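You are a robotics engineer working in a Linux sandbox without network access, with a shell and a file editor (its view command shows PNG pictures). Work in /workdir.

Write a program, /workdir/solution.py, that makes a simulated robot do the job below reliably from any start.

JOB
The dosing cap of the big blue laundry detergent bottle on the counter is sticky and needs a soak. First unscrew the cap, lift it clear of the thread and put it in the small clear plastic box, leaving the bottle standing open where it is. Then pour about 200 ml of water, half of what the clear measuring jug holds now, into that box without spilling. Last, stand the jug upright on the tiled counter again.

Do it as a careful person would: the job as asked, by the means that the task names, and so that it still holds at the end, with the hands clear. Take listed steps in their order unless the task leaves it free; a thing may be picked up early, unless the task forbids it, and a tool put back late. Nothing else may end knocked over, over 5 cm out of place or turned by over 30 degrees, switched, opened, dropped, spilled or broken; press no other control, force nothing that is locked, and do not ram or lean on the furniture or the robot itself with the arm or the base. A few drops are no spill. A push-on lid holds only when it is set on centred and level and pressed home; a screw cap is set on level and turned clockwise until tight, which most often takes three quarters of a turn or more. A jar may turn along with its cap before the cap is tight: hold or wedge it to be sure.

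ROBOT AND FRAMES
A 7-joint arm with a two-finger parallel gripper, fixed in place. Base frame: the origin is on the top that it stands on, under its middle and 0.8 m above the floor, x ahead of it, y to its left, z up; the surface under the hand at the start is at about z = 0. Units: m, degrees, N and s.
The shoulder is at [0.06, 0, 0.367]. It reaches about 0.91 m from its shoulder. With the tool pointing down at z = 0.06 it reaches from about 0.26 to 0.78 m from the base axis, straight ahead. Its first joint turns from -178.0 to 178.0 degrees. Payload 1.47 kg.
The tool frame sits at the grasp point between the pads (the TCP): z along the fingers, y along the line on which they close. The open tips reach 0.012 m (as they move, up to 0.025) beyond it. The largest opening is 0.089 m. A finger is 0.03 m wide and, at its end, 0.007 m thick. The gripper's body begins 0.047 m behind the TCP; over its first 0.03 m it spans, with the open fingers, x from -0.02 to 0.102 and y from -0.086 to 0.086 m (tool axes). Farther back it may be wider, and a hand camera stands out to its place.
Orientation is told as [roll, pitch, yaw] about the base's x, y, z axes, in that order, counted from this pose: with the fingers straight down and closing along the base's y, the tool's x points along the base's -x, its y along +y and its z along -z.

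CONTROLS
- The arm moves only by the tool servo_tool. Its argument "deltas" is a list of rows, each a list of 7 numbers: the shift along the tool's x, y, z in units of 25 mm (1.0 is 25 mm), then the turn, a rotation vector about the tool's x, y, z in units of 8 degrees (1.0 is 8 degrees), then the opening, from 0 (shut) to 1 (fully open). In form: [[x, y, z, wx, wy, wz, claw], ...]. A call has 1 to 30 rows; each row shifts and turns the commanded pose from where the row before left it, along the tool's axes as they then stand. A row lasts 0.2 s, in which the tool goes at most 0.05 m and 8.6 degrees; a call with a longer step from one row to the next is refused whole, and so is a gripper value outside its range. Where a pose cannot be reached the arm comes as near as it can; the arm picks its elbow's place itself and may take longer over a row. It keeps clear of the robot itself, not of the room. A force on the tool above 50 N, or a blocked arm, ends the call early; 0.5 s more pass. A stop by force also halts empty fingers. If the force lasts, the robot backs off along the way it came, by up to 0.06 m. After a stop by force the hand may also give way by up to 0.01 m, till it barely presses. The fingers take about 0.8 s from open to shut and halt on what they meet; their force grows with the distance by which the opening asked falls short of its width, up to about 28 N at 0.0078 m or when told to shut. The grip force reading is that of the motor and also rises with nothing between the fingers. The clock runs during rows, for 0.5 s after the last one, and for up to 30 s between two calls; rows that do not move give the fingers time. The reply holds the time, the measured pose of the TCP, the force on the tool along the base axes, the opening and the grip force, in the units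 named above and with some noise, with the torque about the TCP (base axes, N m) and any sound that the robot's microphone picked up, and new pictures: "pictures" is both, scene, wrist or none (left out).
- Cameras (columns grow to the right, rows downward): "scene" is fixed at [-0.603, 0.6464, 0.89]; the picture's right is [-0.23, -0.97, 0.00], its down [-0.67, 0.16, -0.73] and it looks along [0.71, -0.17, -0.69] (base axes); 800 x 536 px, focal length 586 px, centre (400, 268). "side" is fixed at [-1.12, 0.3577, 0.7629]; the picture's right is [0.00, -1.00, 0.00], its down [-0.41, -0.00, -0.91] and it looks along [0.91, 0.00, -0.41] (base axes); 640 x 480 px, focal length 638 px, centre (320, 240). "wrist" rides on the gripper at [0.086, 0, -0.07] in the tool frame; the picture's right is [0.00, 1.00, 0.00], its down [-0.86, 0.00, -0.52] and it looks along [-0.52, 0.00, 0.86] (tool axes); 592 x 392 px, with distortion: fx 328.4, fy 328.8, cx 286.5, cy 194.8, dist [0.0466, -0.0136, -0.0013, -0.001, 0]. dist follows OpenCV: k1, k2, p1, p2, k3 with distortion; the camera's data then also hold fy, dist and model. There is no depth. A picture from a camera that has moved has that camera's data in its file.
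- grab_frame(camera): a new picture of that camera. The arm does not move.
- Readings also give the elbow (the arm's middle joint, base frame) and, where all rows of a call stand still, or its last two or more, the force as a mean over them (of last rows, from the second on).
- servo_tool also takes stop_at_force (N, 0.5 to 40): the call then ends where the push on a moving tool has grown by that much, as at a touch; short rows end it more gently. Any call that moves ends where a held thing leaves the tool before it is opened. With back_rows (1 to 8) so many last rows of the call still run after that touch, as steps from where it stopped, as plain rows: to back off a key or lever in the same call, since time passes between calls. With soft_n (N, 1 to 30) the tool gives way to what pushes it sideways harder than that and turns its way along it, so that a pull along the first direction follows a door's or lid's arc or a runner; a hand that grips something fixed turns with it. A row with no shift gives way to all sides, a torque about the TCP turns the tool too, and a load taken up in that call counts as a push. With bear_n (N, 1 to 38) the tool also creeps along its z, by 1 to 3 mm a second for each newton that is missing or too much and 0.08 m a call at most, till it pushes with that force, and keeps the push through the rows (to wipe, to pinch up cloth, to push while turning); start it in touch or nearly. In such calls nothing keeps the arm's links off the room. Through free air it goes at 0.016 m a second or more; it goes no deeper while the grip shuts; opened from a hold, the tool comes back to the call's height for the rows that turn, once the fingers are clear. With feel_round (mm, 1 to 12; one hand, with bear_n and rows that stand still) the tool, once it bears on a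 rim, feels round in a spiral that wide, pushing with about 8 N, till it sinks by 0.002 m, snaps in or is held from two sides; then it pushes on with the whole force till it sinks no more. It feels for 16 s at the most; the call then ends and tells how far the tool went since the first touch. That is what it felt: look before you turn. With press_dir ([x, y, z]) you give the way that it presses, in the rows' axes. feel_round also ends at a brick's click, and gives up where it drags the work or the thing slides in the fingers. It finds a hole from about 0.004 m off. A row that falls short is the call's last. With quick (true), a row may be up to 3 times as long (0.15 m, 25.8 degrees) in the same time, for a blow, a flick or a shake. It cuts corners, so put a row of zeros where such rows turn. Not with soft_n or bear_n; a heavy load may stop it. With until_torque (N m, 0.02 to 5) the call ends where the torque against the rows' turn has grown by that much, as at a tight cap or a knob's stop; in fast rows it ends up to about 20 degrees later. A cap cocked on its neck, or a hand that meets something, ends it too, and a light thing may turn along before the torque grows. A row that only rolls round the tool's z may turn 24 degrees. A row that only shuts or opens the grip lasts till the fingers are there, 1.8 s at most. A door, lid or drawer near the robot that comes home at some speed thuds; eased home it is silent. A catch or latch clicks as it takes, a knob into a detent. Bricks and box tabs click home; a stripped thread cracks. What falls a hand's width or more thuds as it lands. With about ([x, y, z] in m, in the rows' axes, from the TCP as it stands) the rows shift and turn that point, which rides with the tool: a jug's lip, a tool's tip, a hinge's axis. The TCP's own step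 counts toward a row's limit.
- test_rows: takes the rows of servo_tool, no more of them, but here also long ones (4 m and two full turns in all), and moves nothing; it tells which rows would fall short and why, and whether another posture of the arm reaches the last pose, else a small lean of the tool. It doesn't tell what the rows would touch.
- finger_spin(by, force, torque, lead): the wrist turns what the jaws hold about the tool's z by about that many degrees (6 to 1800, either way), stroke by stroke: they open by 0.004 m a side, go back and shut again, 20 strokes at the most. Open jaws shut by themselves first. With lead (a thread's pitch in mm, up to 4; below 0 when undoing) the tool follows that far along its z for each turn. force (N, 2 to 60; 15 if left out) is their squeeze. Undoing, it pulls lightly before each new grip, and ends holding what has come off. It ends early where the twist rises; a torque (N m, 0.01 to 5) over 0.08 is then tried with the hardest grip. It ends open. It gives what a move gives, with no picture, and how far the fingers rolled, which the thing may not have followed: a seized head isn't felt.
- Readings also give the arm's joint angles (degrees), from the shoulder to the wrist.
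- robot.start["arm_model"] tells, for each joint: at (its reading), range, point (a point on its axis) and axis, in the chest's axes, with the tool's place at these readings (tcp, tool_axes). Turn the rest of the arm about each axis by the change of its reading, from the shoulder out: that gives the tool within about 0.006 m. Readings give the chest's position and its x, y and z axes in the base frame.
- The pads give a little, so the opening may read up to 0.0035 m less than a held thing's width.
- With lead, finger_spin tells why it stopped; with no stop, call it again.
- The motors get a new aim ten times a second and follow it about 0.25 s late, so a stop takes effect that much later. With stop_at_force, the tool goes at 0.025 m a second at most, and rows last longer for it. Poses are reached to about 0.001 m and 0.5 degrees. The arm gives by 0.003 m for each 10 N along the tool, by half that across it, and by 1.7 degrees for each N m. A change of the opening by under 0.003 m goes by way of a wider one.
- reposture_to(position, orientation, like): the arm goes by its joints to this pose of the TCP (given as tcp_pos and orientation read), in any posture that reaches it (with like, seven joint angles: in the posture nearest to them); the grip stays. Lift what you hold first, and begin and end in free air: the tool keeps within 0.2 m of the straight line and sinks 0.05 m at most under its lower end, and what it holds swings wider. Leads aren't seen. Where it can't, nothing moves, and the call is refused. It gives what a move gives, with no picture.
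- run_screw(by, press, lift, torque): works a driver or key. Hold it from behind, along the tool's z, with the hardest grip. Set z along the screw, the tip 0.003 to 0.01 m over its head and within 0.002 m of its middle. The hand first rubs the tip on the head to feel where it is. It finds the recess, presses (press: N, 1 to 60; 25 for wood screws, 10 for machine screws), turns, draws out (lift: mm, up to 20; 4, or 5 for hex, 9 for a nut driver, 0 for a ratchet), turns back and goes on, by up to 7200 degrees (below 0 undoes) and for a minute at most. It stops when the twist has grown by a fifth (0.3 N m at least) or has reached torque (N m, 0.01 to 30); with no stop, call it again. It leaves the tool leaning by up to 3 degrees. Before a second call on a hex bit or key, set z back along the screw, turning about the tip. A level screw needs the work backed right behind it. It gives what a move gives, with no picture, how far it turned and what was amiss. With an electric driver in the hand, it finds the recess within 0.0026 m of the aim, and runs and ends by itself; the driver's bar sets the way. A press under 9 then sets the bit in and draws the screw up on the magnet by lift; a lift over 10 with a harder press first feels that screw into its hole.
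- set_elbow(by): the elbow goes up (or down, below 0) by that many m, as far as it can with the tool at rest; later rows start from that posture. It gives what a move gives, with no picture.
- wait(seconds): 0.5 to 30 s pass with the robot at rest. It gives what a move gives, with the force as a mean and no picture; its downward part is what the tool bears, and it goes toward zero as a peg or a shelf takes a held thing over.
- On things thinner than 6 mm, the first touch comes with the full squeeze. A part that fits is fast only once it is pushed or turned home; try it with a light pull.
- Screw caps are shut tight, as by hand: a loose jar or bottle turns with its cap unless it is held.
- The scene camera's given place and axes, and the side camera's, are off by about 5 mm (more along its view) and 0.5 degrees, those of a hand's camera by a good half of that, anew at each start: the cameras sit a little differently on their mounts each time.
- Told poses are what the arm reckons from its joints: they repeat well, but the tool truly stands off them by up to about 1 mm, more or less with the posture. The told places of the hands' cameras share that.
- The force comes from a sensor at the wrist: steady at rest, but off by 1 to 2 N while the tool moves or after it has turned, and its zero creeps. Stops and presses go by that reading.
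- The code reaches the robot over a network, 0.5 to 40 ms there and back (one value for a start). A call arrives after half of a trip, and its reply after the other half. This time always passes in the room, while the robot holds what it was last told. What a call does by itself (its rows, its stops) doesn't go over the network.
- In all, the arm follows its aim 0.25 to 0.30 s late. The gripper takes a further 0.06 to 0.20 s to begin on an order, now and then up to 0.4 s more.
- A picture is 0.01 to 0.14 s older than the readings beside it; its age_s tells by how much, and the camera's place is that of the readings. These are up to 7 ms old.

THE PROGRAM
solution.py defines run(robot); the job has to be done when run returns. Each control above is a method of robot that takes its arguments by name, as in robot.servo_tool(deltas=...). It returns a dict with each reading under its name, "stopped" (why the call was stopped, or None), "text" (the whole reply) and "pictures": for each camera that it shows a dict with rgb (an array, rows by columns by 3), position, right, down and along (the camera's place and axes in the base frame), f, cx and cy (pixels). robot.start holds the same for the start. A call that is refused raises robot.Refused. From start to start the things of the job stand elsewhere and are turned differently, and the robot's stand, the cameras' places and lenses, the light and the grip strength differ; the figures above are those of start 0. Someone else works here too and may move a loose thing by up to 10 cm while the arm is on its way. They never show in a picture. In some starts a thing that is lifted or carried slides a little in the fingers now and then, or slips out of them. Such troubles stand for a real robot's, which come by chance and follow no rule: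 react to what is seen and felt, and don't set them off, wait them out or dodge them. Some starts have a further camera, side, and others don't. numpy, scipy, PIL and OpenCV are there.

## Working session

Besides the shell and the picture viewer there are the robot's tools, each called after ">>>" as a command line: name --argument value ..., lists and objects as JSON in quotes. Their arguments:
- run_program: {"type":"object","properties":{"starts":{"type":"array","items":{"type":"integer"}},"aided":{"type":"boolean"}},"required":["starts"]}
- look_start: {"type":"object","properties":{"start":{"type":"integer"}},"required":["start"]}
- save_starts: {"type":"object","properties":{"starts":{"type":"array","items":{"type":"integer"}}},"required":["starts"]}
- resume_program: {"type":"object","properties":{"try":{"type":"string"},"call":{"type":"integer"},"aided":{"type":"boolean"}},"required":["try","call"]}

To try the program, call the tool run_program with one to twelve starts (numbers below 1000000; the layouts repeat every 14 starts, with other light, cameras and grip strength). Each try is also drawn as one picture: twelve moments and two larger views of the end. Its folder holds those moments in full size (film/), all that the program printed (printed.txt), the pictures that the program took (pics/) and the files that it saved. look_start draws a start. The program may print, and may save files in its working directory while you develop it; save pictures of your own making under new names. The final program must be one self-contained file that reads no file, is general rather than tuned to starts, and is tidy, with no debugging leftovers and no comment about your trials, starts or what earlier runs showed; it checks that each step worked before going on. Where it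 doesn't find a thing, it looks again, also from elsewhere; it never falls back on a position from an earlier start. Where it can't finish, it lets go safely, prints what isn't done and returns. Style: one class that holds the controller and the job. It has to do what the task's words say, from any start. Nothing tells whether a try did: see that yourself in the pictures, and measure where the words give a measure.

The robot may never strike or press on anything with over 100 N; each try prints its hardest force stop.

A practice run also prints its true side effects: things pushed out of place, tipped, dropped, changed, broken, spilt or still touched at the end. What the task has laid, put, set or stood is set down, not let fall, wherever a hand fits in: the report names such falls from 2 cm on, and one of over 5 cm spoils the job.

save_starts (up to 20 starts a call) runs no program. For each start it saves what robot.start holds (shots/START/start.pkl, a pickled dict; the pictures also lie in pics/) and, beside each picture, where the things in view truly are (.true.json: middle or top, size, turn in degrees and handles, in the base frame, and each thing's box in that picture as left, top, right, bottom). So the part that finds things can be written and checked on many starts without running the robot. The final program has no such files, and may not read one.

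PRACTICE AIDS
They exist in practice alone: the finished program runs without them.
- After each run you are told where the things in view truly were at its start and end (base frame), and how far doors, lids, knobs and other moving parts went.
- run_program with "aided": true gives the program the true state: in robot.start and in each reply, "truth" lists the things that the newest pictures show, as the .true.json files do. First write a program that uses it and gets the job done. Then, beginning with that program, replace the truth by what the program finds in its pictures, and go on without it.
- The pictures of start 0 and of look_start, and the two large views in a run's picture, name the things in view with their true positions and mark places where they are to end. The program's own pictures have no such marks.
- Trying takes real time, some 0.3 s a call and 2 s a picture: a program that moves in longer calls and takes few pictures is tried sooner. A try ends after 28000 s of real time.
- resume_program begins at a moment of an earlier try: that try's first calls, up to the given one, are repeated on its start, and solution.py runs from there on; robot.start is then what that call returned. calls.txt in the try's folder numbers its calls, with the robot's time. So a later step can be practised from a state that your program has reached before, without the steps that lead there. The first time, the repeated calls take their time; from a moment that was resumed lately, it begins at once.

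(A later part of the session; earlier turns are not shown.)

View /workdir/pics/p1.png

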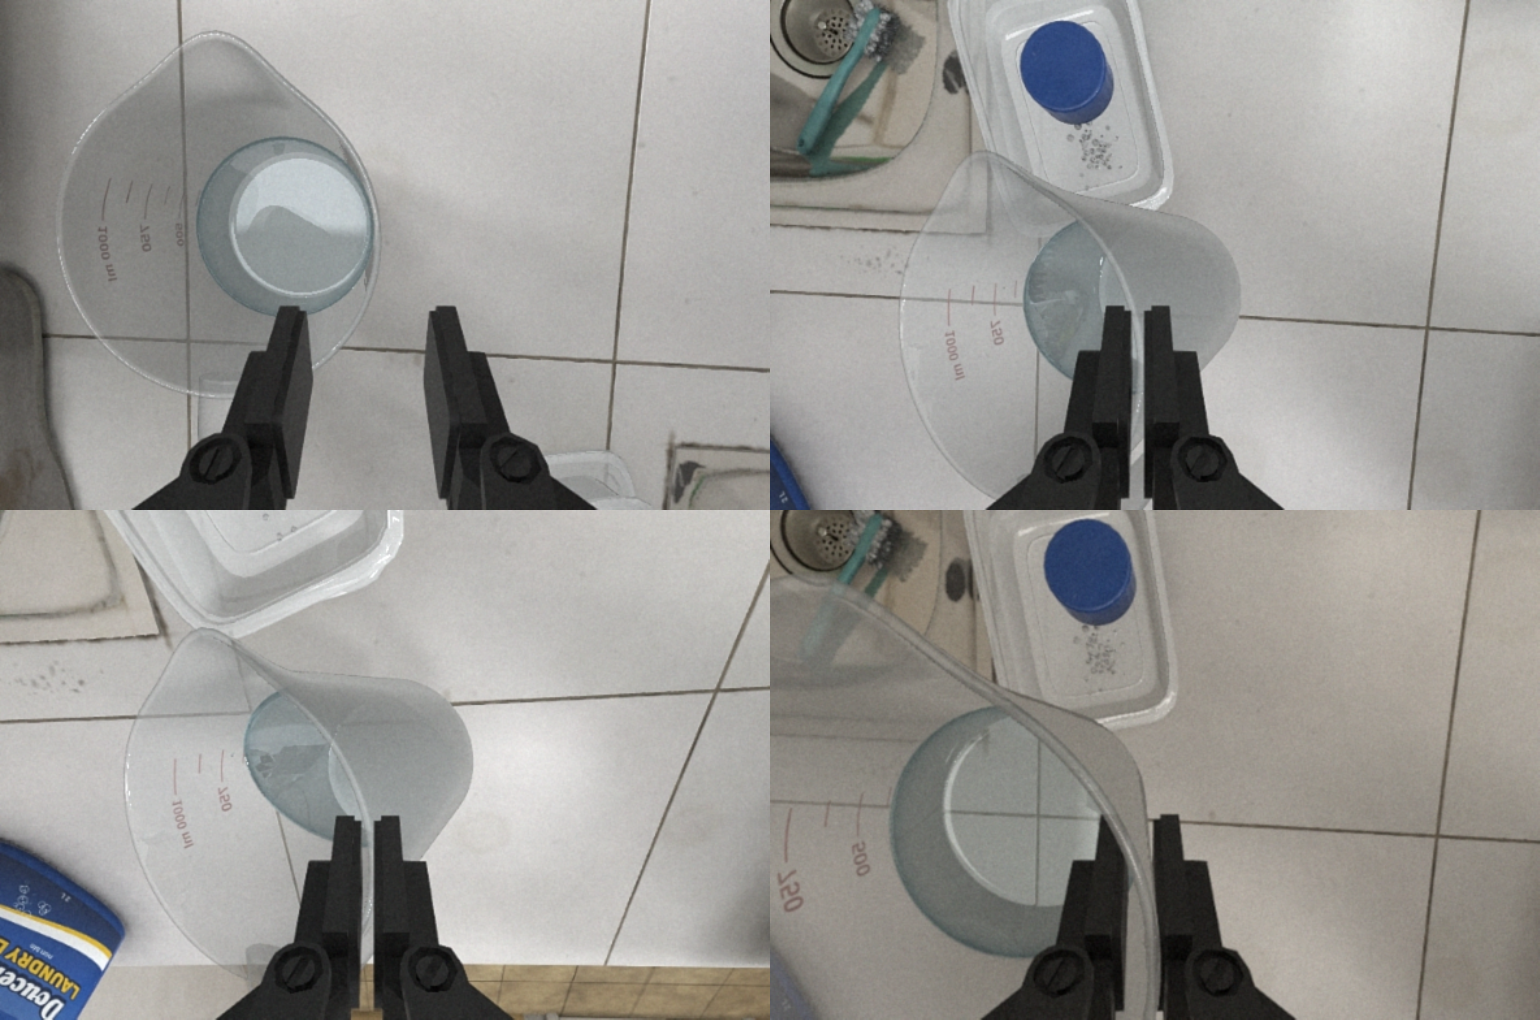

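```bash
cd /workdir && cat build.sh && wc -l src/*.py && cat src/a_head.py src/c_class.py
```

```text
cat src/a_head.py src/b_vision.py src/c_class.py src/d_look.py src/e_job.py $1 > solution.py
  202 src/a_head.py
  376 src/b_vision.py
  269 src/c_class.py
   86 src/d_look.py
  425 src/e_job.py
   27 src/z_fake.py
   44 src/z_log.py
 1429 total
"""Unscrew the detergent cap, put it in the clear box and pour half of the jug's water over it."""

import itertools

import cv2
import numpy as np
from scipy import ndimage, optimize
from scipy.spatial.transform import Rotation

STEPS = ("unscrew the cap", "put the cap in the box", "pour the water",
         "stand the jug on the counter", "draw the hand back")

# Lengths are in m and angles in degrees. A pose is a 4 x 4 matrix in the base frame; the place
# of a thing that stands on the counter is (x, y, yaw).
DOWN = np.diag([-1.0, 1.0, -1.0, 1.0])
FULL_OPENING = 0.089
TRAVEL_HEIGHT = 0.40
LOOKOUT_HEIGHT = 0.46
CLOSE_HEIGHT = 0.28

CAP_RADIUS = 0.029
CAP_HEIGHT = 0.040
CAP_TOP = 0.287
CAP_EDGE = (0.0273, 0.285)
CAP_GRIP_DEPTH = 0.012
THREAD_PITCH = 0.004

BOX_HALF = (0.055, 0.082)
BOX_RIM = 0.056
BOX_FLOOR = 0.006

# The jug's frame sits under its axis, with x towards the handle and the spout on the other side.
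JUG_HEIGHT = 0.145
JUG_FOOT_RADIUS = 0.050
JUG_RIM_RADIUS = 0.060
JUG_TAPER = (JUG_RIM_RADIUS - JUG_FOOT_RADIUS) / JUG_HEIGHT
JUG_WALL = 0.002
JUG_FLOOR = 0.004
JUG_LIP = np.array([-0.073, 0.0, JUG_HEIGHT])
PINCH_HEIGHT = 0.113
PINCH_OPENING = 0.034
WATER_ML = 400.0
POUR_ML = 200.0
POUR_HEAD = 2.7  # The flow dies down while the water still stands this much tilt over the lip.

# For each thing: the height to look at, and the score from which a sighting counts as sure.
LOOK_AT = {"bottle": 0.2, "box": 0.03, "jug": 0.1, "cap": 0.03}
SURE = {"bottle": 0.85, "box": 0.39, "jug": 0.27, "cap": 0.8, "held jug": 0.34}

# An upright block is (x, y, yaw, half length, half width, corner radius, top).
PLATE = (0.005, 0.047, 0.0, 0.137, 0.175, 0.0, 0.102)
COLUMN = (0.06, 0.0, 0.0, 0.064, 0.064, 0.064, 0.45)
POST = (-0.095, 0.175, 0.0, 0.035, 0.035, 0.035, 1.0)
# Balls (x, y, z, radius) that cover the wrist, the gripper's body and its camera, in tool axes.
HAND_BALLS = np.array([
    (0, 0, -0.25, 0.055), (0, 0, -0.19, 0.048), (0, 0, -0.14, 0.048),
    (0, 0.028, -0.085, 0.04), (0, -0.028, -0.085, 0.04), (-0.04, 0, -0.095, 0.025),
    (0.086, 0, -0.072, 0.027), (0.055, 0, -0.115, 0.02),
])
# The outline of a fully open finger as the hand's camera sees it, in tool axes.
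FINGER_OUTLINE = np.array([
    (-0.0143, 0.0444, -0.018), (-0.0143, 0.0444, 0.011), (0.0135, 0.0444, 0.011),
    (0.0142, 0.0465, 0.012), (0.0142, 0.0526, 0.012), (0.0142, 0.0526, -0.0045),
    (0.0142, 0.0537, -0.0055), (0.0142, 0.0537, -0.027),
])


def shift(x=0.0, y=0.0, z=0.0):
    pose = np.tile(np.eye(4), (*np.broadcast(x, y, z).shape, 1, 1))
    pose[..., 0, 3], pose[..., 1, 3], pose[..., 2, 3] = x, y, z
    return pose


def turn(axis, degrees):
    i, j = {"x": (1, 2), "y": (2, 0), "z": (0, 1)}[axis]
    pose = np.tile(np.eye(4), (*np.shape(degrees), 1, 1))
    pose[..., i, i] = pose[..., j, j] = np.cos(np.radians(degrees))
    pose[..., j, i] = np.sin(np.radians(degrees))
    pose[..., i, j] = -pose[..., j, i]
    return pose


def standing(place, z=0.0):
    x, y, yaw = np.transpose(place)
    return shift(x, y, z) @ turn("z", yaw)


def transform(pose, points):
    return np.asarray(points) @ pose[:3, :3].T + pose[:3, 3]


def wrap(degrees):
    return (degrees + 180.0) % 360.0 - 180.0


def bearing(vector):
    return np.degrees(np.arctan2(vector[..., 1], vector[..., 0]))


def gap(a, b):
    """Distance and angle between two poses."""
    angle = Rotation.from_matrix(a[:3, :3].T @ b[:3, :3]).magnitude()
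    return np.linalg.norm(a[:3, 3] - b[:3, 3]), np.degrees(angle)


def apart(a, b):
    """The distance between two places."""
    return np.hypot(a[0] - b[0], a[1] - b[1])


def blend(a, b, share):
    """The pose that lies a share of the straight way from a to b."""
    twist = Rotation.from_matrix(a[:3, :3].T @ b[:3, :3]).as_rotvec()
    pose = a + share * (b - a)
    pose[:3, :3] = a[:3, :3] @ Rotation.from_rotvec(share * twist).as_matrix()
    return pose


def resample(poses, step, spin, ease=False):
    """Poses along a path, without its first one, at most step and spin apart."""
    lengths = [max(d / step, a / spin, 1e-6) for d, a in map(gap, poses[:-1], poses[1:])]
    marks = np.r_[0.0, np.cumsum(lengths)]
    count = int(np.ceil(marks[-1])) + (2 if ease else 0)
    speed = np.ones(count)
    if ease:
        speed = np.minimum(np.minimum(np.arange(1, count + 1), np.arange(count, 0, -1)), 3)
    path = []
    for mark in np.cumsum(speed) / speed.sum() * marks[-1]:
        k = min(np.searchsorted(marks, mark) - 1, len(lengths) - 1)
        path.append(blend(poses[k], poses[k + 1], (mark - marks[k]) / lengths[k]))
    return path


def block_distance(points, block):
    x, y, yaw, half_x, half_y, corner, top = block
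    local = transform(np.linalg.inv(standing((x, y, yaw))), points)
    out = np.abs(local[..., :2]) - (half_x - corner, half_y - corner)
    side = np.linalg.norm(np.maximum(out, 0), axis=-1) + np.minimum(out.max(-1), 0) - corner
    over = local[..., 2] - top
    return np.where((side > 0) & (over > 0), np.hypot(side, over), np.maximum(side, over))


def hull_distance(points, corners):
    """How far points lie outside the convex hull of some corners, seen from above."""
    hull = cv2.convexHull(np.float32(corners))[:, 0].astype(float)
    distance, inside = np.inf, len(hull) > 2
    for a, b in zip(hull, np.roll(hull, -1, 0)):
        edge, offset = b - a, points[..., :2] - a
        along = np.clip(offset @ edge / max(edge @ edge, 1e-9), 0, 1)
        distance = np.minimum(distance, np.linalg.norm(offset - along[..., None] * edge, axis=-1))
        inside = inside & (edge[0] * offset[..., 1] - edge[1] * offset[..., 0] >= 0)
    return np.where(inside, 0.0, distance)


def jug_radius(z):
    return JUG_FOOT_RADIUS + JUG_TAPER * z


def pinch_poses(holds):
    """The tool's poses in the jug's frame for grips on its wall.

    A hold is the bearing and the height of the pads' middle on the jug, the hand's lean along
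    the wall, the pads' give outwards and in roll, and the way that the hand faces (90 or -90).
    """
    around, height, lean, give, roll, facing = np.transpose(holds)
    return (turn("z", around) @ shift(jug_radius(height) - 0.0035 + give, 0, height)
            @ turn("y", np.degrees(JUG_TAPER) + roll) @ turn("z", facing) @ turn("y", lean)
            @ DOWN @ shift(z=-0.01))


def jug_balls(pinch, sag=0.0):
    """Small balls over the held jug's wall, spout and handle, in tool axes."""
    wall = [(jug_radius(z) * np.cos(a), jug_radius(z) * np.sin(a), z, 0.002)
            for z in np.linspace(-sag, JUG_HEIGHT, 3) for a in np.radians(range(0, 360, 30))]
    front = [(-jug_radius(z), 0, z, 0.002) for z in (0.025, 0.05, 0.095, 0.12)]
    handle = [(0.094, 0, z, 0.012) for z in (0.035, 0.08, 0.13)]
    balls = np.array(wall + front + handle + [(*JUG_LIP, 0.002)])
    return np.c_[transform(np.linalg.inv(pinch), balls[:, :3]), balls[:, 3]]


def water_kept(tilt):
    """The ml that stay in the jug when it is tilted towards its spout."""
    z = np.linspace(JUG_FLOOR, JUG_HEIGHT, 300)
    radius = jug_radius(z) - JUG_WALL
    shore = -JUG_LIP[0] - JUG_WALL - (JUG_HEIGHT - z) / np.tan(np.radians(tilt))
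    c = np.clip(shore / radius, -1, 1)
    return 1e6 * np.mean(radius ** 2 * (np.arccos(c) - c * np.sqrt(1 - c * c))) * (z[-1] - z[0])


def tilt_keeping(ml):
    return optimize.brentq(lambda tilt: water_kept(tilt) - ml, 20, 85)


def water_below(level):
    """The ml in the upright jug when it is filled to a height."""
    low, high = jug_radius(JUG_FLOOR) - JUG_WALL, jug_radius(level) - JUG_WALL
    return 1e6 * np.pi * (level - JUG_FLOOR) * (low * low + low * high + high * high) / 3


def water_level(ml):
    return optimize.brentq(lambda level: water_below(level) - ml, 0, JUG_HEIGHT)

class CapSoaker:
    """The arm's controller and the job."""

    def __init__(self, robot):
        self.robot = robot
        self.reading = robot.start
        self.aim = self.tool
        self.claw = float(np.clip(robot.start["opening"] / FULL_OPENING, 0, 1))
        model, chest = robot.start["arm_model"], np.array(robot.start["chest position"])
        self.model_joints = np.array(model["at"])
        self.model_points = np.array(model["point"]) + chest
        self.model_axes = np.array(model["axis"]) / np.linalg.norm(model["axis"], axis=1)[:, None]
        self.model_tool = shift(*(model["tcp"] + chest))
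        self.model_tool[:3, :3] = Rotation.from_matrix(np.array(model["tool_axes"]).T).as_matrix()
        self.limits = np.array(model["range"])
        self.shoulder = self.model_points[1]
        self.cameras = [camera for camera in robot.start["pictures"] if camera != "wrist"]
        self.mounts = []
        self.places = {}
        self.free_end = None
        self.water = WATER_ML
        self.held = None
        self.hold = None
        self.trail = []
        self.steps_done = 0

    # ---- Readings and moves ----

    @property
    def tool(self):
        pose = shift(*self.reading["tcp_pos"])
        angles = self.reading["orientation"]
        pose[:3, :3] = Rotation.from_euler("xyz", angles, degrees=True).as_matrix()
        return pose @ DOWN

    @property
    def joints(self):
        return np.array(self.reading["joint angles"])

    def rows(self, start, poses):
        rows = []
        for before, after in zip([start, *poses], poses):
            step = np.linalg.inv(before) @ after
            twist = Rotation.from_matrix(step[:3, :3]).as_rotvec(degrees=True)
            rows.append([*map(float, step[:3, 3] / 0.025), *map(float, twist / 8), self.claw])
        return rows

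    def note(self, reading):
        """Take in a reply, and notice if what the hand held is gone."""
        self.reading = reading
        if reading["opening"] < 0.002 or "left the tool" in (reading["stopped"] or ""):
            self.held = None

    def follow(self, poses, step=0.04, spin=8.0, **options):
        """Send the tool through some poses; tells whether it got to the last one."""
        path, retries = resample([self.aim, *poses], step, spin, ease=not options), 2
        while path:
            part = path[:30]
            self.note(self.robot.servo_tool(deltas=self.rows(self.aim, part), **options))
            stopped = self.reading["stopped"] or ""
            misses = np.array([gap(self.tool, pose) for pose in part]) / (0.002, 1.2)
            arrived = not stopped and misses[-1].max() < 5
            astray = arrived and retries and self.claw > 0 and misses[-1].max() > 1
            done = len(part) if arrived and not astray else np.argmin(misses.sum(1))
            self.aim = part[-1] if done == len(part) else self.tool
            self.trail, path = self.trail + path[:done], path[done:]
            if retries and "robot's body" in stopped:
                self.note(self.robot.set_elbow(by=-0.01))
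            elif not arrived:
                return False
            if done < len(part):
                path, retries = resample([self.aim, *path], step, spin), retries - 1
        return True

    def move(self, poses, step=0.04, spin=8.0):
        held = self.held
        if not self.follow(poses, step, spin):
            raise RuntimeError(f"a move ended early ({self.reading['stopped'] or 'out of reach'})")
        self.expect(held)

    def expect(self, held):
        if self.held != held:
            raise RuntimeError(f"the {held} slipped out of the hand")

    def grip(self, width):
        self.claw = float(np.clip(width / FULL_OPENING, 0, 1))
        self.held, self.trail = None, [self.aim]
        self.note(self.robot.servo_tool(deltas=[[0, 0, 0, 0, 0, 0, self.claw]]))
        return self.reading["opening"]

    def load(self, seconds=0.6):
        """The downward force on the resting tool."""
        held = self.held
        self.note(self.robot.wait(seconds=seconds))
        self.expect(held)
        return -self.reading.get("mean force", self.reading["wrist_force"])[2]

    def reposture(self, joints):
        """Go by the joints to another posture, drawing the elbow in where it passes the post."""
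        stops = [self.joints, joints]
        if self.elbow_room(np.linspace(*stops, 20)).min() < 0.02:
            tuck = np.array([0, 1, 0, -1, 0, 0, 0])
            stops[1:1] = [stop + tuck * (np.clip(stop[1], -25, 10) - stop[1]) for stop in stops]
        for start, end in zip(stops, stops[1:]):
            count = int(np.abs(end - start)[:4].max() // 50) + 1
            if np.abs(end - start).max() > 1:
                for leg in np.linspace(start, end, 8 * count + 1)[1:].reshape(count, 8, 7):
                    self.go_by_joints(leg)

    def go_by_joints(self, leg):
        """Next to the post this takes rows instead, since those keep the arm clear of it."""
        held, poses = self.held, list(self.forward(leg)[0])
        if self.elbow_room(leg).min() < 0.02:
            return self.move(poses)
        angles = Rotation.from_matrix((poses[-1] @ DOWN)[:3, :3]).as_euler("xyz", degrees=True)
        try:
            self.note(self.robot.reposture_to(position=poses[-1][:3, 3].tolist(),
                                              orientation=angles.tolist(), like=leg[-1].tolist()))
        except self.robot.Refused:
            return self.move(poses)
        self.aim = self.tool
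        self.trail.append(self.aim)
        self.expect(held)
        if self.reading["stopped"]:
            raise RuntimeError(f"a move ended early ({self.reading['stopped']})")

    def overhead(self, pose):
        """A pose at travel height above this one, or as near to that as the arm reaches."""
        high = shift(z=max(TRAVEL_HEIGHT - pose[2, 3], 0)) @ pose
        inward = self.shoulder[:2] - pose[:2, 3]
        options = np.array([shift(*(inward * d / np.linalg.norm(inward))) @ high
                            for d in sorted(np.arange(-6, 14) * 0.015, key=abs)])
        joints, solved = self.inverse(options)
        best = np.argmax(solved & (self.strain(joints) < 1))
        return options[best], joints[best]

    def rise(self):
        if self.tool[2, 3] < TRAVEL_HEIGHT - 0.01:
            self.move([self.overhead(self.tool)[0]])

    def travel(self, pose):
        """Bring the hand to a pose: straight if that way is free, else from above."""
        way = np.array(resample([self.tool, pose], 0.03, 8))
        joints, solved = self.sweep(way[None], self.joints[None])
        same_posture = np.abs(joints[0, -1] - self.inverse(pose[None])[0][0]).max() < 20
        room = self.elbow_room(joints[0])
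        free = (self.clearance(self.arm_balls(joints[0]), self.blocks()).min() > 0.015
                and room.min() > min(0.02, room[0], room[-1]) - 0.01)
        if not (solved.all() and same_posture and free and abs(self.joints[2]) < 25
                and self.strain(joints[0]).max() < 1 and gap(self.tool, pose)[0] < 0.25):
            self.rise()
            self.reposture(self.overhead(pose)[1])
        self.move([pose])

    # ---- The arm's kinematics and its room to move ----

    def forward(self, joints):
        """Tool poses, joint points and joint axes for rows of joint angles."""
        angles = np.radians(joints - self.model_joints)[:, :, None, None]
        rotation, offset = np.tile(np.eye(3), (len(joints), 1, 1)), 0.0
        points, axes = [], []
        for k, (point, axis) in enumerate(zip(self.model_points, self.model_axes)):
            points.append(rotation @ point + offset)
            axes.append(rotation @ axis)
            skew = np.cross(np.eye(3), axis)
            rotation = rotation @ (np.eye(3) + np.sin(angles[:, k]) * skew
                                   + (1 - np.cos(angles[:, k])) * (skew @ skew))
            offset = points[-1] - rotation @ point
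        moved = np.tile(np.eye(4), (len(joints), 1, 1))
        moved[:, :3, :3], moved[:, :3, 3] = rotation, offset
        return moved @ self.model_tool, np.stack(points, 1), np.stack(axes, 1)

    def inverse(self, poses, seeds=None):
        """Elbow-up joint angles for tool poses, and which of them reach their pose."""
        rounds = 8
        if seeds is None:
            rounds = 30
            seeds = np.tile([0.0, 0.0, 0.0, 105.0, 0.0, 75.0, 0.0], (len(poses), 1))
            seeds[:, 0] = bearing(poses[:, :3, 3] - 0.25 * poses[:, :3, 2] - self.shoulder)
            seeds[:, 6] = wrap(seeds[:, 0] - 90 - bearing(poses[:, :3, 1]))
        joints = seeds.astype(float)
        joints[:, 2] = 0.0
        free = [0, 1, 3, 4, 5, 6]
        todo = np.arange(len(poses))
        for _ in range(rounds):
            tool, points, axes = self.forward(joints[todo])
            twist = Rotation.from_matrix(poses[todo, :3, :3] @ tool[:, :3, :3].transpose(0, 2, 1))
            error = np.hstack([poses[todo, :3, 3] - tool[:, :3, 3], 0.3 * twist.as_rotvec()])
            slope = np.concatenate([np.cross(axes, tool[:, None, :3, 3] - points), 0.3 * axes], 2)
            off = np.linalg.norm(error, axis=1) > 5e-4
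            todo, error, slope = todo[off], error[off], slope[off][:, free]
            if not len(todo):
                break
            normal = slope @ slope.transpose(0, 2, 1) + 1e-4 * np.eye(6)
            step = np.degrees(np.linalg.solve(normal, slope @ error[..., None])[..., 0])
            step /= np.maximum(np.abs(step).max(1, keepdims=True) / 20, 1)
            joints[np.ix_(todo, free)] += step
        return joints, ~np.isin(np.arange(len(poses)), todo)

    def sweep(self, paths, seeds=None):
        """Joint angles along equally long paths of tool poses, and where they reach."""
        steps = []
        for k in range(paths.shape[1]):
            steps.append(self.inverse(paths[:, k], seeds))
            seeds = steps[-1][0]
        return np.stack([s[0] for s in steps], 1), np.stack([s[1] for s in steps], 1)

    def strain(self, joints):
        """0 for an easy posture; 1 near a joint's end, stretched out or leaning far back."""
        low, high = self.limits[:, 0] + 10, self.limits[:, 1] - 10
        low[1], low[3], high[3] = -56, 40, self.limits[3, 1] - 3
        return np.maximum(1 - np.minimum(joints - low, high - joints) / 40, 0).max(-1)

    def arm_balls(self, joints, opening=FULL_OPENING, held=None):
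        """Centres and radii of balls that cover the forearm, the hand and what it holds."""
        tool, points, axes = self.forward(joints.reshape(-1, 7))
        fingers = [(0, side * (opening / 2 + out), z, radius) for side in (-1, 1)
                   for out, z, radius in ((0.022, -0.045, 0.022), (0.0, 0.005, 0.016))]
        balls = np.vstack([HAND_BALLS, fingers] + ([] if held is None else [held]))
        hand = balls[:, :3] @ tool[:, :3, :3].transpose(0, 2, 1) + tool[:, None, :3, 3]
        forearm = np.stack([points[:, 5] - back * axes[:, 4] + side * axes[:, 5]
                            for back in (0, 0.09, 0.18) for side in (-0.04, 0.04)], 1)
        centres = np.concatenate([hand, forearm], 1)
        return centres.reshape(*joints.shape[:-1], -1, 3), np.r_[balls[:, 3], [0.055] * 6]

    def elbow_room(self, joints):
        """The gap between the stand's post and the arm round its elbow."""
        _, points, axes = self.forward(joints.reshape(-1, 7))
        upper, elbow, wrist, across = points[:, 2], points[:, 3], points[:, 4], axes[:, 3]
        spots = np.array([0.3 * self.shoulder + 0.7 * upper, upper, elbow + 0.04 * across,
                          elbow - 0.07 * across, 0.7 * elbow + 0.3 * wrist - 0.06 * across])
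        return (block_distance(spots, POST).min(0) - 0.055).reshape(joints.shape[:-1])

    def blocks(self, *left_out):
        """The stand and the things of the job as upright blocks."""
        shapes = {
            "bottle": [(0, 0.083, 0.046, 0.03, 0.225), (0, 0.032, 0.032, 0.032, CAP_TOP)],
            "box": [(0, *BOX_HALF, 0.02, BOX_RIM + 0.002)],
            "jug": [(0, 0.06, 0.06, 0.06, JUG_HEIGHT), (0.014, 0.087, 0.012, 0.01, JUG_HEIGHT)],
            "cap": [],
        }
        blocks = [PLATE, COLUMN, POST]
        for name, place in self.places.items():
            for ahead, *size in [] if name in left_out else shapes[name]:
                blocks.append((*transform(standing(place), (ahead, 0, 0))[:2], place[2], *size))
        return blocks

    @staticmethod
    def clearance(balls, blocks):
        centres, radii = balls
        distances = [centres[..., 2]] + [block_distance(centres, block) for block in blocks]
        return (np.min(distances, 0) - radii).min(-1)

    def straying(self, balls):
        """How far the arm reaches past the work area, where taps, bottles and walls may be."""
        centres, radii = balls
        corners = [self.shoulder[:2]] + [place[:2] for place in self.places.values()]
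        leeway = np.interp(centres[..., 2] - radii, (0.2, 0.3, 0.45), (0.19, 0.24, 0.30))
        return (hull_distance(centres, corners) + radii - leeway).max(-1)

    def posture_cost(self, joints, solved, blocks, margin, opening=FULL_OPENING, held=None):
        """Low for easy postures with room around them; infinite for those that won't do."""
        balls = self.arm_balls(joints, opening, held)
        strain, room, stray = self.strain(joints), self.clearance(balls, blocks), self.straying(balls)
        cost = (2 * strain ** 2 + 2 * np.clip(1 - (room - margin) / 0.02, 0, 1) ** 2
                + 2 * np.maximum(1 + stray / 0.05, 0) ** 2
                + 2 * np.clip(0.7 - self.elbow_room(joints) / 0.05, 0, 1.5) ** 2)
        return np.where(solved & (strain < 1) & (room > margin) & (stray < 0.04), cost, np.inf)
```

```bash
cd /workdir && cat src/e_job.py
```

```text
    # ---- The cap ----

    def cap_grip(self, lean, swing):
        x, y, _ = self.places["bottle"]
        outward = bearing(np.array([x, y]) - self.shoulder[:2])
        return (standing((x, y, outward + 180 + swing), CAP_TOP - CAP_GRIP_DEPTH)
                @ turn("y", lean) @ DOWN)

    def plan_stroke(self):
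        """The hand's lean and the swings round the cap's axis between which it can turn."""
        leans, swings = np.arange(-20, 71, 10), np.arange(0, 106, 3)
        paths = np.array([[self.cap_grip(lean, way * swing) for swing in swings]
                          for lean in leans for way in (-1, 1)])
        fine, strokes = True, []
        for lift in (0.0, 0.05):
            joints, solved = self.sweep(shift(z=lift) @ paths)
            fine &= np.isfinite(self.posture_cost(joints, solved, self.blocks("bottle"), 0.015))
        for lean, back, forth in zip(leans, fine[::2], fine[1::2]):
            for span in ndimage.find_objects(ndimage.label(np.r_[back[::-1], forth])[0]):
                first, last = np.r_[-swings[::-1], swings][span][[0, -1]]
                if last - first >= 12:
                    merit = min(last - first, 80) - max(0.3 * lean, -0.6 * lean)
                    strokes.append(((lean, first, last), merit))
        if not strokes:
            raise RuntimeError("the cap is out of reach")
        return best_of(strokes)[0]

    def twist(self, degrees, spin, **options):
        """Turn the tool about the upright line through its grasp point."""
        up = self.tool[2, :3]
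        count = int(np.ceil(abs(degrees) / spin)) or 12
        row = [0, 0, 0, *map(float, up * degrees / count / 8), self.claw]
        self.reading = self.robot.servo_tool(deltas=[row] * count, **options)
        self.aim = self.tool

    def reach_cap(self):
        """Bring the open fingers round the cap; gives the stroke that they can make there."""
        for _ in range(4):
            lean, first, last = self.plan_stroke()
            self.travel(self.overhead(self.cap_grip(lean, (first + last) / 2) @ shift(z=-0.12))[0])
            if self.still_there("bottle", self.look()):
                self.travel(self.cap_grip(lean, first) @ shift(z=-0.065))
                if self.still_there("bottle", self.look()):
                    grip = self.cap_grip(lean, first)
                    self.move([grip @ shift(z=-0.045)], 0.02)
                    if self.follow([grip], stop_at_force=6) and self.bottle_turn() is not None:
                        return lean, first, last
                    self.move([grip @ shift(z=-0.065)], 0.02)
            self.locate("bottle")
        raise RuntimeError("the hand didn't get round the cap")

    def bottle_turn(self):
        """How far the bottle under the hand has turned; None if it isn't in its place."""
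        place, _ = best_of(self.sightings("bottle", self.look()))
        if place is None or apart(place, self.places["bottle"]) > 0.01:
            return None
        return wrap(2 * (place[2] - self.places["bottle"][2])) / 2

    def swing_round_cap(self, lean, end, pitch=0.0):
        """Turn the hand about the cap's axis to a swing, rising with a thread's pitch."""
        start = wrap(bearing(self.tool[:3, 1]) - bearing(self.cap_grip(lean, 0)[:3, 1]))
        self.move([shift(z=pitch * (swing - start) / 360) @ self.cap_grip(lean, swing)
                   for swing in np.linspace(start, end, 5)])

    def grip_cap(self):
        if not 2 * CAP_RADIUS - 0.007 < self.grip(0) < 2 * CAP_RADIUS + 0.004:
            raise RuntimeError("the fingers didn't close on the cap")

    def loosen_cap(self, lean, first):
        """Break the cap loose while pressing the bottle on the counter, so that it can't turn."""
        for press in (22, 27, 32):
            rest, down = self.reading["moment"][2], (-self.tool[2, :3]).tolist()
            self.grip_cap()
            self.twist(0, 1, bear_n=press, soft_n=1, press_dir=down)
            self.twist(6, 1, bear_n=press, soft_n=2, press_dir=down)
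            self.twist(18, 3, bear_n=press, soft_n=3, press_dir=down)
            loose = abs(self.reading["moment"][2] - rest) < 0.4
            self.twist(0, 1, bear_n=1, soft_n=3, press_dir=down)
            self.grip(0.075)
            self.swing_round_cap(lean, first)
            turned = self.bottle_turn()
            if turned is None:
                raise RuntimeError("the bottle shifted under the hand")
            if loose and turned < 15:
                return
            if turned > 8:
                self.swing_round_cap(lean, first + turned)
                self.grip_cap()
                self.swing_round_cap(lean, first)
                self.grip(0.075)
        raise RuntimeError("the cap didn't come loose")

    def unscrew_cap(self):
        """Turn the cap stroke by stroke until a light pull lifts it off the neck."""
        lean, first, last = self.reach_cap()
        self.loosen_cap(lean, first)
        for turned in np.arange(last - first, 1200, last - first):
            self.grip_cap()
            self.swing_round_cap(lean, last, THREAD_PITCH)
            self.trail = [self.aim]
            if turned > 300 and self.follow([shift(z=0.055) @ self.aim], stop_at_force=5):
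                if self.reading["opening"] > CAP_HEIGHT - 0.005:
                    self.held = "cap"
                return
            self.grip(0.075)
            self.swing_round_cap(lean, first)
        raise RuntimeError("the cap didn't come off its thread")

    def best_pose(self, poses, costs, *left_out):
        """The one of some poses for holding the cap that suits the arm best."""
        joints, solved = self.inverse(np.array(poses))
        costs = costs + self.posture_cost(joints, solved, self.blocks(*left_out), 0.003, 0.07)
        if not np.isfinite(costs.min()):
            raise RuntimeError("there is no room for the hand")
        return poses[np.argmin(costs)]

    def set_cap_down(self):
        """Set the held cap on the floor of the box, at the end that is farther from the arm."""
        lean = np.degrees(np.arcsin(self.tool[2, 0]))
        for _ in range(4):
            box = standing(self.places["box"])
            end = np.sign((box[:2, 3] - self.shoulder[:2]) @ box[:2, 1])
            spot = box @ shift(0, 0.02 * end, BOX_FLOOR + CAP_HEIGHT - CAP_GRIP_DEPTH)
            ways = list(itertools.product((0, 180), (0, -20, 20), {min(lean, 35), 20}))
            pose = self.best_pose([spot @ turn("z", a + b) @ turn("y", c) @ DOWN for a, b, c in ways],
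                                  [abs(b) / 60 + abs(c - lean) / 8 for _, b, c in ways], "box")
            self.travel(pose @ shift(z=-0.2))
            if self.still_there("box", self.look()):
                pose = shift(*(self.places["box"][:2] - box[:2, 3])) @ pose
                self.move([shift(z=0.11) @ pose, shift(z=0.08) @ pose])
                self.follow([shift(z=-0.012) @ pose], stop_at_force=3)
                self.expect("cap")
                resting = self.tool[2, 3] < pose[2, 3] + 0.03
                if resting:
                    self.grip(self.reading["opening"] + 0.011)
                self.move([shift(z=0.11) @ pose], 0.02)
                if resting:
                    return
            self.locate("box")
        raise RuntimeError("the cap didn't go into the box")

    def pick_cap_up(self):
        self.locate("cap", CLOSE_HEIGHT)
        spot = standing(self.places["cap"], 0.03)
        ways = list(itertools.product(range(0, 360, 15), (-20, 0, 20, 35)))
        pose = self.best_pose([spot @ turn("z", a) @ turn("y", b) @ DOWN for a, b in ways],
                              [abs(wrap(4 * a)) / 45 + abs(b) / 20 for a, b in ways])
        self.grip(0.078)
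        self.travel(shift(z=0.08) @ pose)
        if self.follow([pose], stop_at_force=4) and self.grip(0) > CAP_HEIGHT - 0.005:
            self.held = "cap"
        self.move([shift(z=0.1) @ pose], 0.02)

    def bring_cap(self):
        if "cap" in self.places:
            self.pick_cap_up()
        else:
            self.unscrew_cap()
        self.steps_done = 1
        self.expect("cap")
        self.set_cap_down()

    def find_cap(self):
        """Look for the cap in the box, then elsewhere; tells whether it lies off its bottle."""
        self.grip(FULL_OPENING)
        place, score = best_of(self.sightings("cap", self.locate("box", CLOSE_HEIGHT)))
        self.places.pop("cap", None)
        if score > 0.8 * SURE["cap"]:
            self.places["cap"] = place
        else:
            self.locate("bottle")
            self.attempt(self.locate, "cap")
        return "cap" in self.places

    def put_cap_in_box(self):
        for _ in range(4):
            self.attempt(self.bring_cap)
            if self.find_cap() and (np.abs(self.cap_in_box()) < np.array(BOX_HALF) - 0.02).all():
                return
        raise RuntimeError("the cap isn't in the box")

    def cap_in_box(self):
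        """The cap's place in the box's frame."""
        return transform(np.linalg.inv(standing(self.places["box"])), self.places["cap"])[:2]

    # ---- The jug ----

    def carry(self, poses, step, spin=8.0):
        """Take the held jug through some poses."""
        self.move([pose @ pinch_poses(self.hold) for pose in poses], step, spin)

    def pouring(self, yaw, tilt):
        """The jug's pose with its lip over the free end of the box, as low as its foot allows."""
        box = standing(self.places["box"])
        spot = box[:2, 3] + 0.033 * box[:2, 1] * np.sign(box[:2, 1] @ self.free_end)
        x, y = spot + 0.012 * turn("z", yaw)[:2, 0]
        z = np.interp(tilt, (0, 15, 30, 45, 54, 62), (0.255, 0.225, 0.18, 0.135, 0.117, 0.105))
        return standing((x, y, yaw), z) @ turn("y", -tilt) @ shift(*-JUG_LIP)

    @staticmethod
    def jug_routes(start, end, swing):
        """Ways for the upright jug between two poses, each with the cost of its detour."""
        across = np.cross((0, 0, 1), end[:3, 3] - start[:3, 3])
        across /= max(np.linalg.norm(across), 1e-6)
        for height, bow in itertools.product((0.11, 0.14, 0.33), (0, 0.08, -0.08, 0.16, -0.16)):
            lifts = [shift(z=(height - start[2, 3]) * s) @ start for s in np.linspace(0, 1, 5)]
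            level = []
            for share in np.linspace(0, 1, 21)[1:]:
                x, y, _ = (start[:3, 3] + share * (end[:3, 3] - start[:3, 3])
                           + bow * np.sin(np.pi * share) * across)
                level.append(standing((x, y, bearing(start[:3, 0]) + share * swing), height))
            drops = [blend(level[-1], end, s) for s in np.linspace(0, 1, 5)[1:]]
            yield 8 * (height - 0.11) + 3 * abs(bow), lifts + level + drops

    def clutter(self, yaw, views):
        """The share of coloured things on the counter where the tilted jug's foot would hang."""
        patch = list(itertools.product(np.linspace(0, 0.11, 9), np.linspace(-0.06, 0.06, 9), [-0.04]))
        points = transform(self.pouring(yaw, 0), patch)
        return max(sample(view["vivid"], project(view, points)).mean() for view in views)

    def plan_pour(self, views):
        """The hold, the route to the box and the yaw for pouring that suit the arm best."""
        jug, blocks = standing(self.places["jug"]), self.blocks("jug")
        holds = [(side * around, PINCH_HEIGHT, lean, 0, 0, side * facing)
                 for side in (-1, 1) for around in (52, 72, 92, 107)
                 for facing, lean in ((-90, 0), (-90, 12), (-90, 25), (90, 0))]
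        pinches = pinch_poses(holds)
        approach = np.array([[jug @ p @ shift(z=-d) for d in (0.08, 0.04, 0)] for p in pinches])
        joints, solved = self.sweep(approach)
        grip_costs = self.posture_cost(joints, solved, blocks, 0.008, PINCH_OPENING).max(1)
        grip_costs += [0.5 * ((abs(around) - 85) / 35) ** 2 + (around * facing > 0) - 0.01 * lean
                       for around, _, lean, _, _, facing in holds]
        yaws, tilts = np.arange(0, 360, 15), np.linspace(0, 69, 12)
        pours = np.array([[self.pouring(yaw, tilt) for tilt in tilts] for yaw in yaws])
        side_costs = 60 * np.array([self.clutter(yaw, views) for yaw in yaws])
        pairs = []
        for k in np.flatnonzero(np.isfinite(grip_costs)):
            tilted, reached = self.sweep(pours @ pinches[k])
            costs = self.posture_cost(tilted, reached, blocks, 0.012, 0.0, jug_balls(pinches[k]))
            whirl = np.maximum(np.abs(np.diff(tilted, axis=1)).max((1, 2)) / 6 - 1.5, 0)
            costs = grip_costs[k] + costs.max(1) + side_costs + whirl
            for n in np.flatnonzero(np.isfinite(costs)):
                change = tilted[n, 0] - joints[k, -1]
                rough = change[0] - change[6]
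                swing = rough + wrap(yaws[n] - self.places["jug"][2] - rough)
                pairs.append((costs[n] + abs(swing) / 200, k, n, swing))
        least, plan = np.inf, None
        for cost, k, n, swing in sorted(pairs)[:60]:
            if cost > least:
                break
            detours, routes = zip(*self.jug_routes(jug, pours[n, 0], swing))
            carried, reached = self.sweep(routes @ pinches[k], joints[[k] * len(routes), -1])
            costs = self.posture_cost(carried, reached, blocks, 0.008, 0.0,
                                      jug_balls(pinches[k], 0.01))
            costs = cost + np.array(detours) + costs[:, 2:].max(1)
            if costs.min() < least:
                least, plan = costs.min(), (holds[k], routes[np.argmin(costs)], yaws[n])
        if plan is None:
            raise RuntimeError("there is no way to bring the jug to the box")
        return plan

    def take_jug(self):
        """Pinch the jug's wall and lift it off the counter; gives its route and pouring yaw."""
        for _ in range(4):
            self.hold, route, yaw = self.plan_pour([self.look("scene")])
            pinch, planned = pinch_poses(self.hold), self.places["jug"]
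            self.grip(PINCH_OPENING)
            self.travel(route[0] @ pinch @ shift(z=-0.08))
            if (self.still_there("jug", self.look())
                    and abs(wrap(self.places["jug"][2] - planned[2])) < 10):
                jug = standing(self.places["jug"])
                route[:5] = [jug @ np.linalg.inv(route[0]) @ pose for pose in route[:5]]
                self.move([jug @ pinch @ shift(z=-0.065)], 0.015)
                if self.follow([jug @ pinch], stop_at_force=4) and self.lift_jug(jug):
                    return route, yaw
                self.grip(PINCH_OPENING)
                self.move([jug @ pinch @ shift(z=-0.08)], 0.015)
            self.locate("jug")
        raise RuntimeError("the fingers didn't get hold of the jug")

    def lift_jug(self, jug):
        """Shut the fingers and lift a little; tells whether the jug came along."""
        empty = self.load()
        if not 0.002 < self.grip(0) < 0.012:
            return False
        self.held = "jug"
        self.carry([shift(z=0.025) @ jug], 0.005)
        if self.load() - empty > 2 or self.measure_hold():
            return True
        self.lower_jug(jug)
        return False

    def lower_jug(self, jug):
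        if self.follow([shift(z=-0.02) @ jug @ pinch_poses(self.hold)], 0.003, stop_at_force=4):
            raise RuntimeError("the jug didn't meet the counter")

    def measure_hold(self):
        """See how the jug sits between the pads, where it may slide; tells whether it is seen."""
        view, found = self.look(), []
        for height, lean in ((0, 0), (0.005, -13), (0.017, 0), (0.005, 13), (0.01, -26)):
            found.append(find_held_jug(view, self.tool, np.add(self.hold, (0, height, lean, 0, 0, 0))))
            hold, score = best_of(found)
            if score > SURE["held jug"]:
                break
        if score < 0.65 * SURE["held jug"]:
            return False
        self.hold = hold
        return True

    def box_in_place(self):
        """Whether the box under the held jug stands where it was seen last."""
        if self.still_there("box", self.look()):
            return True
        place, _ = best_of([found for camera in self.cameras for found in
                            self.sightings("box", self.look(camera), self.places["box"], 0.12)])
        return place is not None and apart(place, self.places["box"]) < 0.03

    def tip_jug(self, yaw, goal):
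        """Tilt the jug about its lip to a goal and right it again."""
        def tilt_through(tilts, spin):
            self.carry([self.pouring(yaw, tilt) for tilt in tilts], 0.01, spin)

        tilt_through(range(3, 43, 3), 3)
        self.measure_hold()
        tilt_through([46, 50], 1.5)
        before, tilt = self.load(), 50
        for aim in (goal - 3, goal, goal, goal):
            tilt_through(np.linspace(tilt, aim, 4)[1:], 0.4)
            poured = (before - self.load(3 if aim < goal else 5)) / 0.00981
            self.measure_hold()
            tilt = np.degrees(np.arccos((self.tool @ np.linalg.inv(pinch_poses(self.hold)))[2, 2]))
            if tilt > goal - 0.7 or poured > POUR_ML + 30:
                break
        self.water = WATER_ML - POUR_ML
        tilt_through([58, 54, 50, 45], 3)
        self.measure_hold()
        tilt_through(range(42, -1, -3), 3)

    def pour_once(self, goal):
        route, yaw = self.take_jug()
        self.carry([route[4]], 0.006)
        self.carry(route[5:], 0.02, 5)
        self.measure_hold()
        if self.box_in_place():
            self.tip_jug(yaw, goal)
        self.carry(route[:3:-1], 0.02, 5)
        self.carry([shift(z=0.035) @ route[0]], 0.01)
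        self.measure_hold()
        self.carry([shift(z=0.015) @ route[0]], 0.005, 2)
        self.lower_jug(route[0])
        self.grip(PINCH_OPENING)
        self.move([self.tool @ shift(z=-0.08)], 0.02)

    def read_jug(self):
        """Find the jug standing on the counter and see how much it holds."""
        self.grip(FULL_OPENING)
        for swing in (0, 60, -60):
            self.locate("jug", CLOSE_HEIGHT)
            view = self.go_and_look((*self.places["jug"][:2], LOOK_AT["jug"]), 0.24, swing)
            if self.still_there("jug", view):
                ml, score = find_water(view, self.places["jug"])
                if score > 0.018:
                    self.water = ml
                    break
        return self.water

    def pour_water(self):
        """Ends with the jug on the counter; gives the ml that it has lost."""
        box = standing(self.places["box"])
        self.free_end = -np.copysign(1, self.cap_in_box()[1]) * box[:2, 1]
        goal = tilt_keeping(WATER_ML - POUR_ML) + POUR_HEAD
        self.locate("bottle")
        full = np.clip(self.read_jug(), WATER_ML - 20, WATER_ML + 20)
        for _ in range(4):
            self.attempt(self.pour_once, goal)
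            poured = full - self.read_jug()
            if poured > POUR_ML - 22:
                return poured
            goal += 0.7 * (poured > POUR_ML / 2)
            self.locate("box")
        raise RuntimeError(f"only {max(poured, 0):.0f} ml were poured")

    # ---- The job ----

    def attempt(self, step, *arguments):
        """Do a step; if it goes wrong, get the hand free for another look."""
        try:
            step(*arguments)
        except (RuntimeError, self.robot.Refused) as trouble:
            print(f"Looking again: {trouble}.")
            self.let_go()

    def let_go(self):
        """Take what the hand holds back the way it came, set it down there and draw back."""
        if self.held:
            home = self.trail[0]
            way = [pose for pose in self.trail[::-1] if gap(pose, home)[0] > 0.04]
            self.follow(way + [shift(z=0.04) @ home], 0.02, 3)
            if self.held:
                drop = self.tool[2, 3] - home[2, 3] + 0.01
                self.follow([shift(z=-drop) @ self.aim], stop_at_force=4)
        self.grip(self.reading["opening"] + 0.025)
        if self.tool[2, 3] < TRAVEL_HEIGHT - 0.07:
            self.follow([self.aim @ shift(z=-0.07)], 0.02)
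        self.rise()

    def run(self):
        try:
            self.find_things()
            self.put_cap_in_box()
            self.steps_done = 2
            poured = self.pour_water()
            self.steps_done = 4
            self.rise()
            print(f"Done: the cap soaks in about {poured:.0f} ml and the jug stands again.")
        except (RuntimeError, self.robot.Refused) as trouble:
            print(f"Stopped: {trouble}. Not done: {', '.join(STEPS[self.steps_done:])}.")
            try:
                self.let_go()
            except (RuntimeError, self.robot.Refused) as further:
                print(f"The hand could not draw back: {further}.")


def run(robot):
    CapSoaker(robot).run()
```

```bash
cd /workdir && cat src/d_look.py
```

```text
    # ---- Looking ----

    def look(self, camera="wrist"):
        picture = self.robot.grab_frame(camera=camera)["pictures"][camera]
        if camera != "wrist":
            return make_view(picture)
        if len(self.mounts) < 3 and self.reading["opening"] > FULL_OPENING - 0.0006:
            mount, score = find_mount(make_view(picture), self.tool)
            self.mounts += [mount] * int(score > 0.35)
        return make_view(picture, np.median(self.mounts or [np.zeros(6)], 0))

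    def sightings(self, name, view, centre=(0, 0), reach=0.95):
        """The places where a thing may stand in a picture, each with a score."""
        if name == "bottle":
            return find_bottle(view, self.places.get("bottle"))
        if name == "cap":
            return find_loose_cap(view, self.places["bottle"])
        if name == "box":
            return find_box(view, centre, reach)
        return find_jug(view, centre, reach, self.water)

    def survey(self, name):
        """Sightings of a thing by the fixed cameras."""
        return [found for camera in self.cameras
                for found in self.sightings(name, self.look(camera))]

    def go_and_look(self, target, height, swing=0):
        """Point the hand's camera at a target from about a height, if the arm can, and look."""
        outward = bearing(np.asarray(target) - self.shoulder)
        poses, costs = [], []
        for side, lean, up in itertools.product(range(-120, 121, 20), range(-20, 71, 10), (0, 0.1)):
            pose = turn("z", outward + 180 + side) @ turn("y", lean) @ DOWN
            eye, sight = transform(pose, [(0.086, 0, -0.07), (-0.39, 0, 0.92)])
            distance = (target[2] - height - up - eye[2]) / sight[2]
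            poses.append(shift(*(target - eye - distance * sight)) @ pose)
            costs.append(((side - swing) / 90) ** 2 + ((lean - 20) / 25) ** 2 + 20 * up)
        joints, solved = self.inverse(np.array(poses))
        costs = costs + self.posture_cost(joints, solved, self.blocks(), 0.03)
        if np.isfinite(costs.min()):
            self.travel(poses[np.argmin(costs)])
        return self.look()

    def locate(self, name, height=LOOKOUT_HEIGHT):
        """Follow up the likeliest places of a thing until the hand's camera is sure of it."""
        leads = [(place, 1.0 if other == name else 0.85 * SURE[name])
                 for other, place in self.places.items()]
        visited = []
        for swing in (0, 0, 60, -60, 0, 100, -100, 30):
            if visited or name not in self.places:
                leads += self.survey(name)
            target, _ = best_of([(place, min(score, 2 * SURE[name])
                                  * 0.6 ** sum(apart(place, v) < 0.08 for v in visited))
                                 for place, score in leads] + [(self.tool[:3, 3], 0.0)])
            view = self.go_and_look((*target[:2], LOOK_AT[name]),
                                    LOOKOUT_HEIGHT if visited else height, swing)
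            place, score = best_of(self.sightings(name, view, target, 0.35))
            visited.append(target)
            if place is None:
                continue
            expected = name in self.places and apart(place, self.places[name]) < 0.03
            if score > SURE[name] * (0.8 if expected else 1.0):
                self.places[name] = place
                return view
            leads.append((place, score))
        raise RuntimeError(f"the {name} was not found")

    def still_there(self, name, view, leeway=0.012):
        """Whether a picture shows a thing where it was; if so, its place is made more exact."""
        before = self.places[name]
        place, score = best_of(self.sightings(name, view, before, 0.11))
        if score < 0.6 * SURE[name] or apart(place, before) > leeway:
            return False
        self.places[name] = place
        return True

    def find_things(self):
        for name in ("bottle", "box", "jug"):
            place, score = best_of(self.survey(name))
            if score > 0.9 * SURE[name]:
                self.places[name] = place
        self.rise()
        self.grip(FULL_OPENING)
        for name in ("box", "bottle", "jug"):
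            self.locate(name)
```

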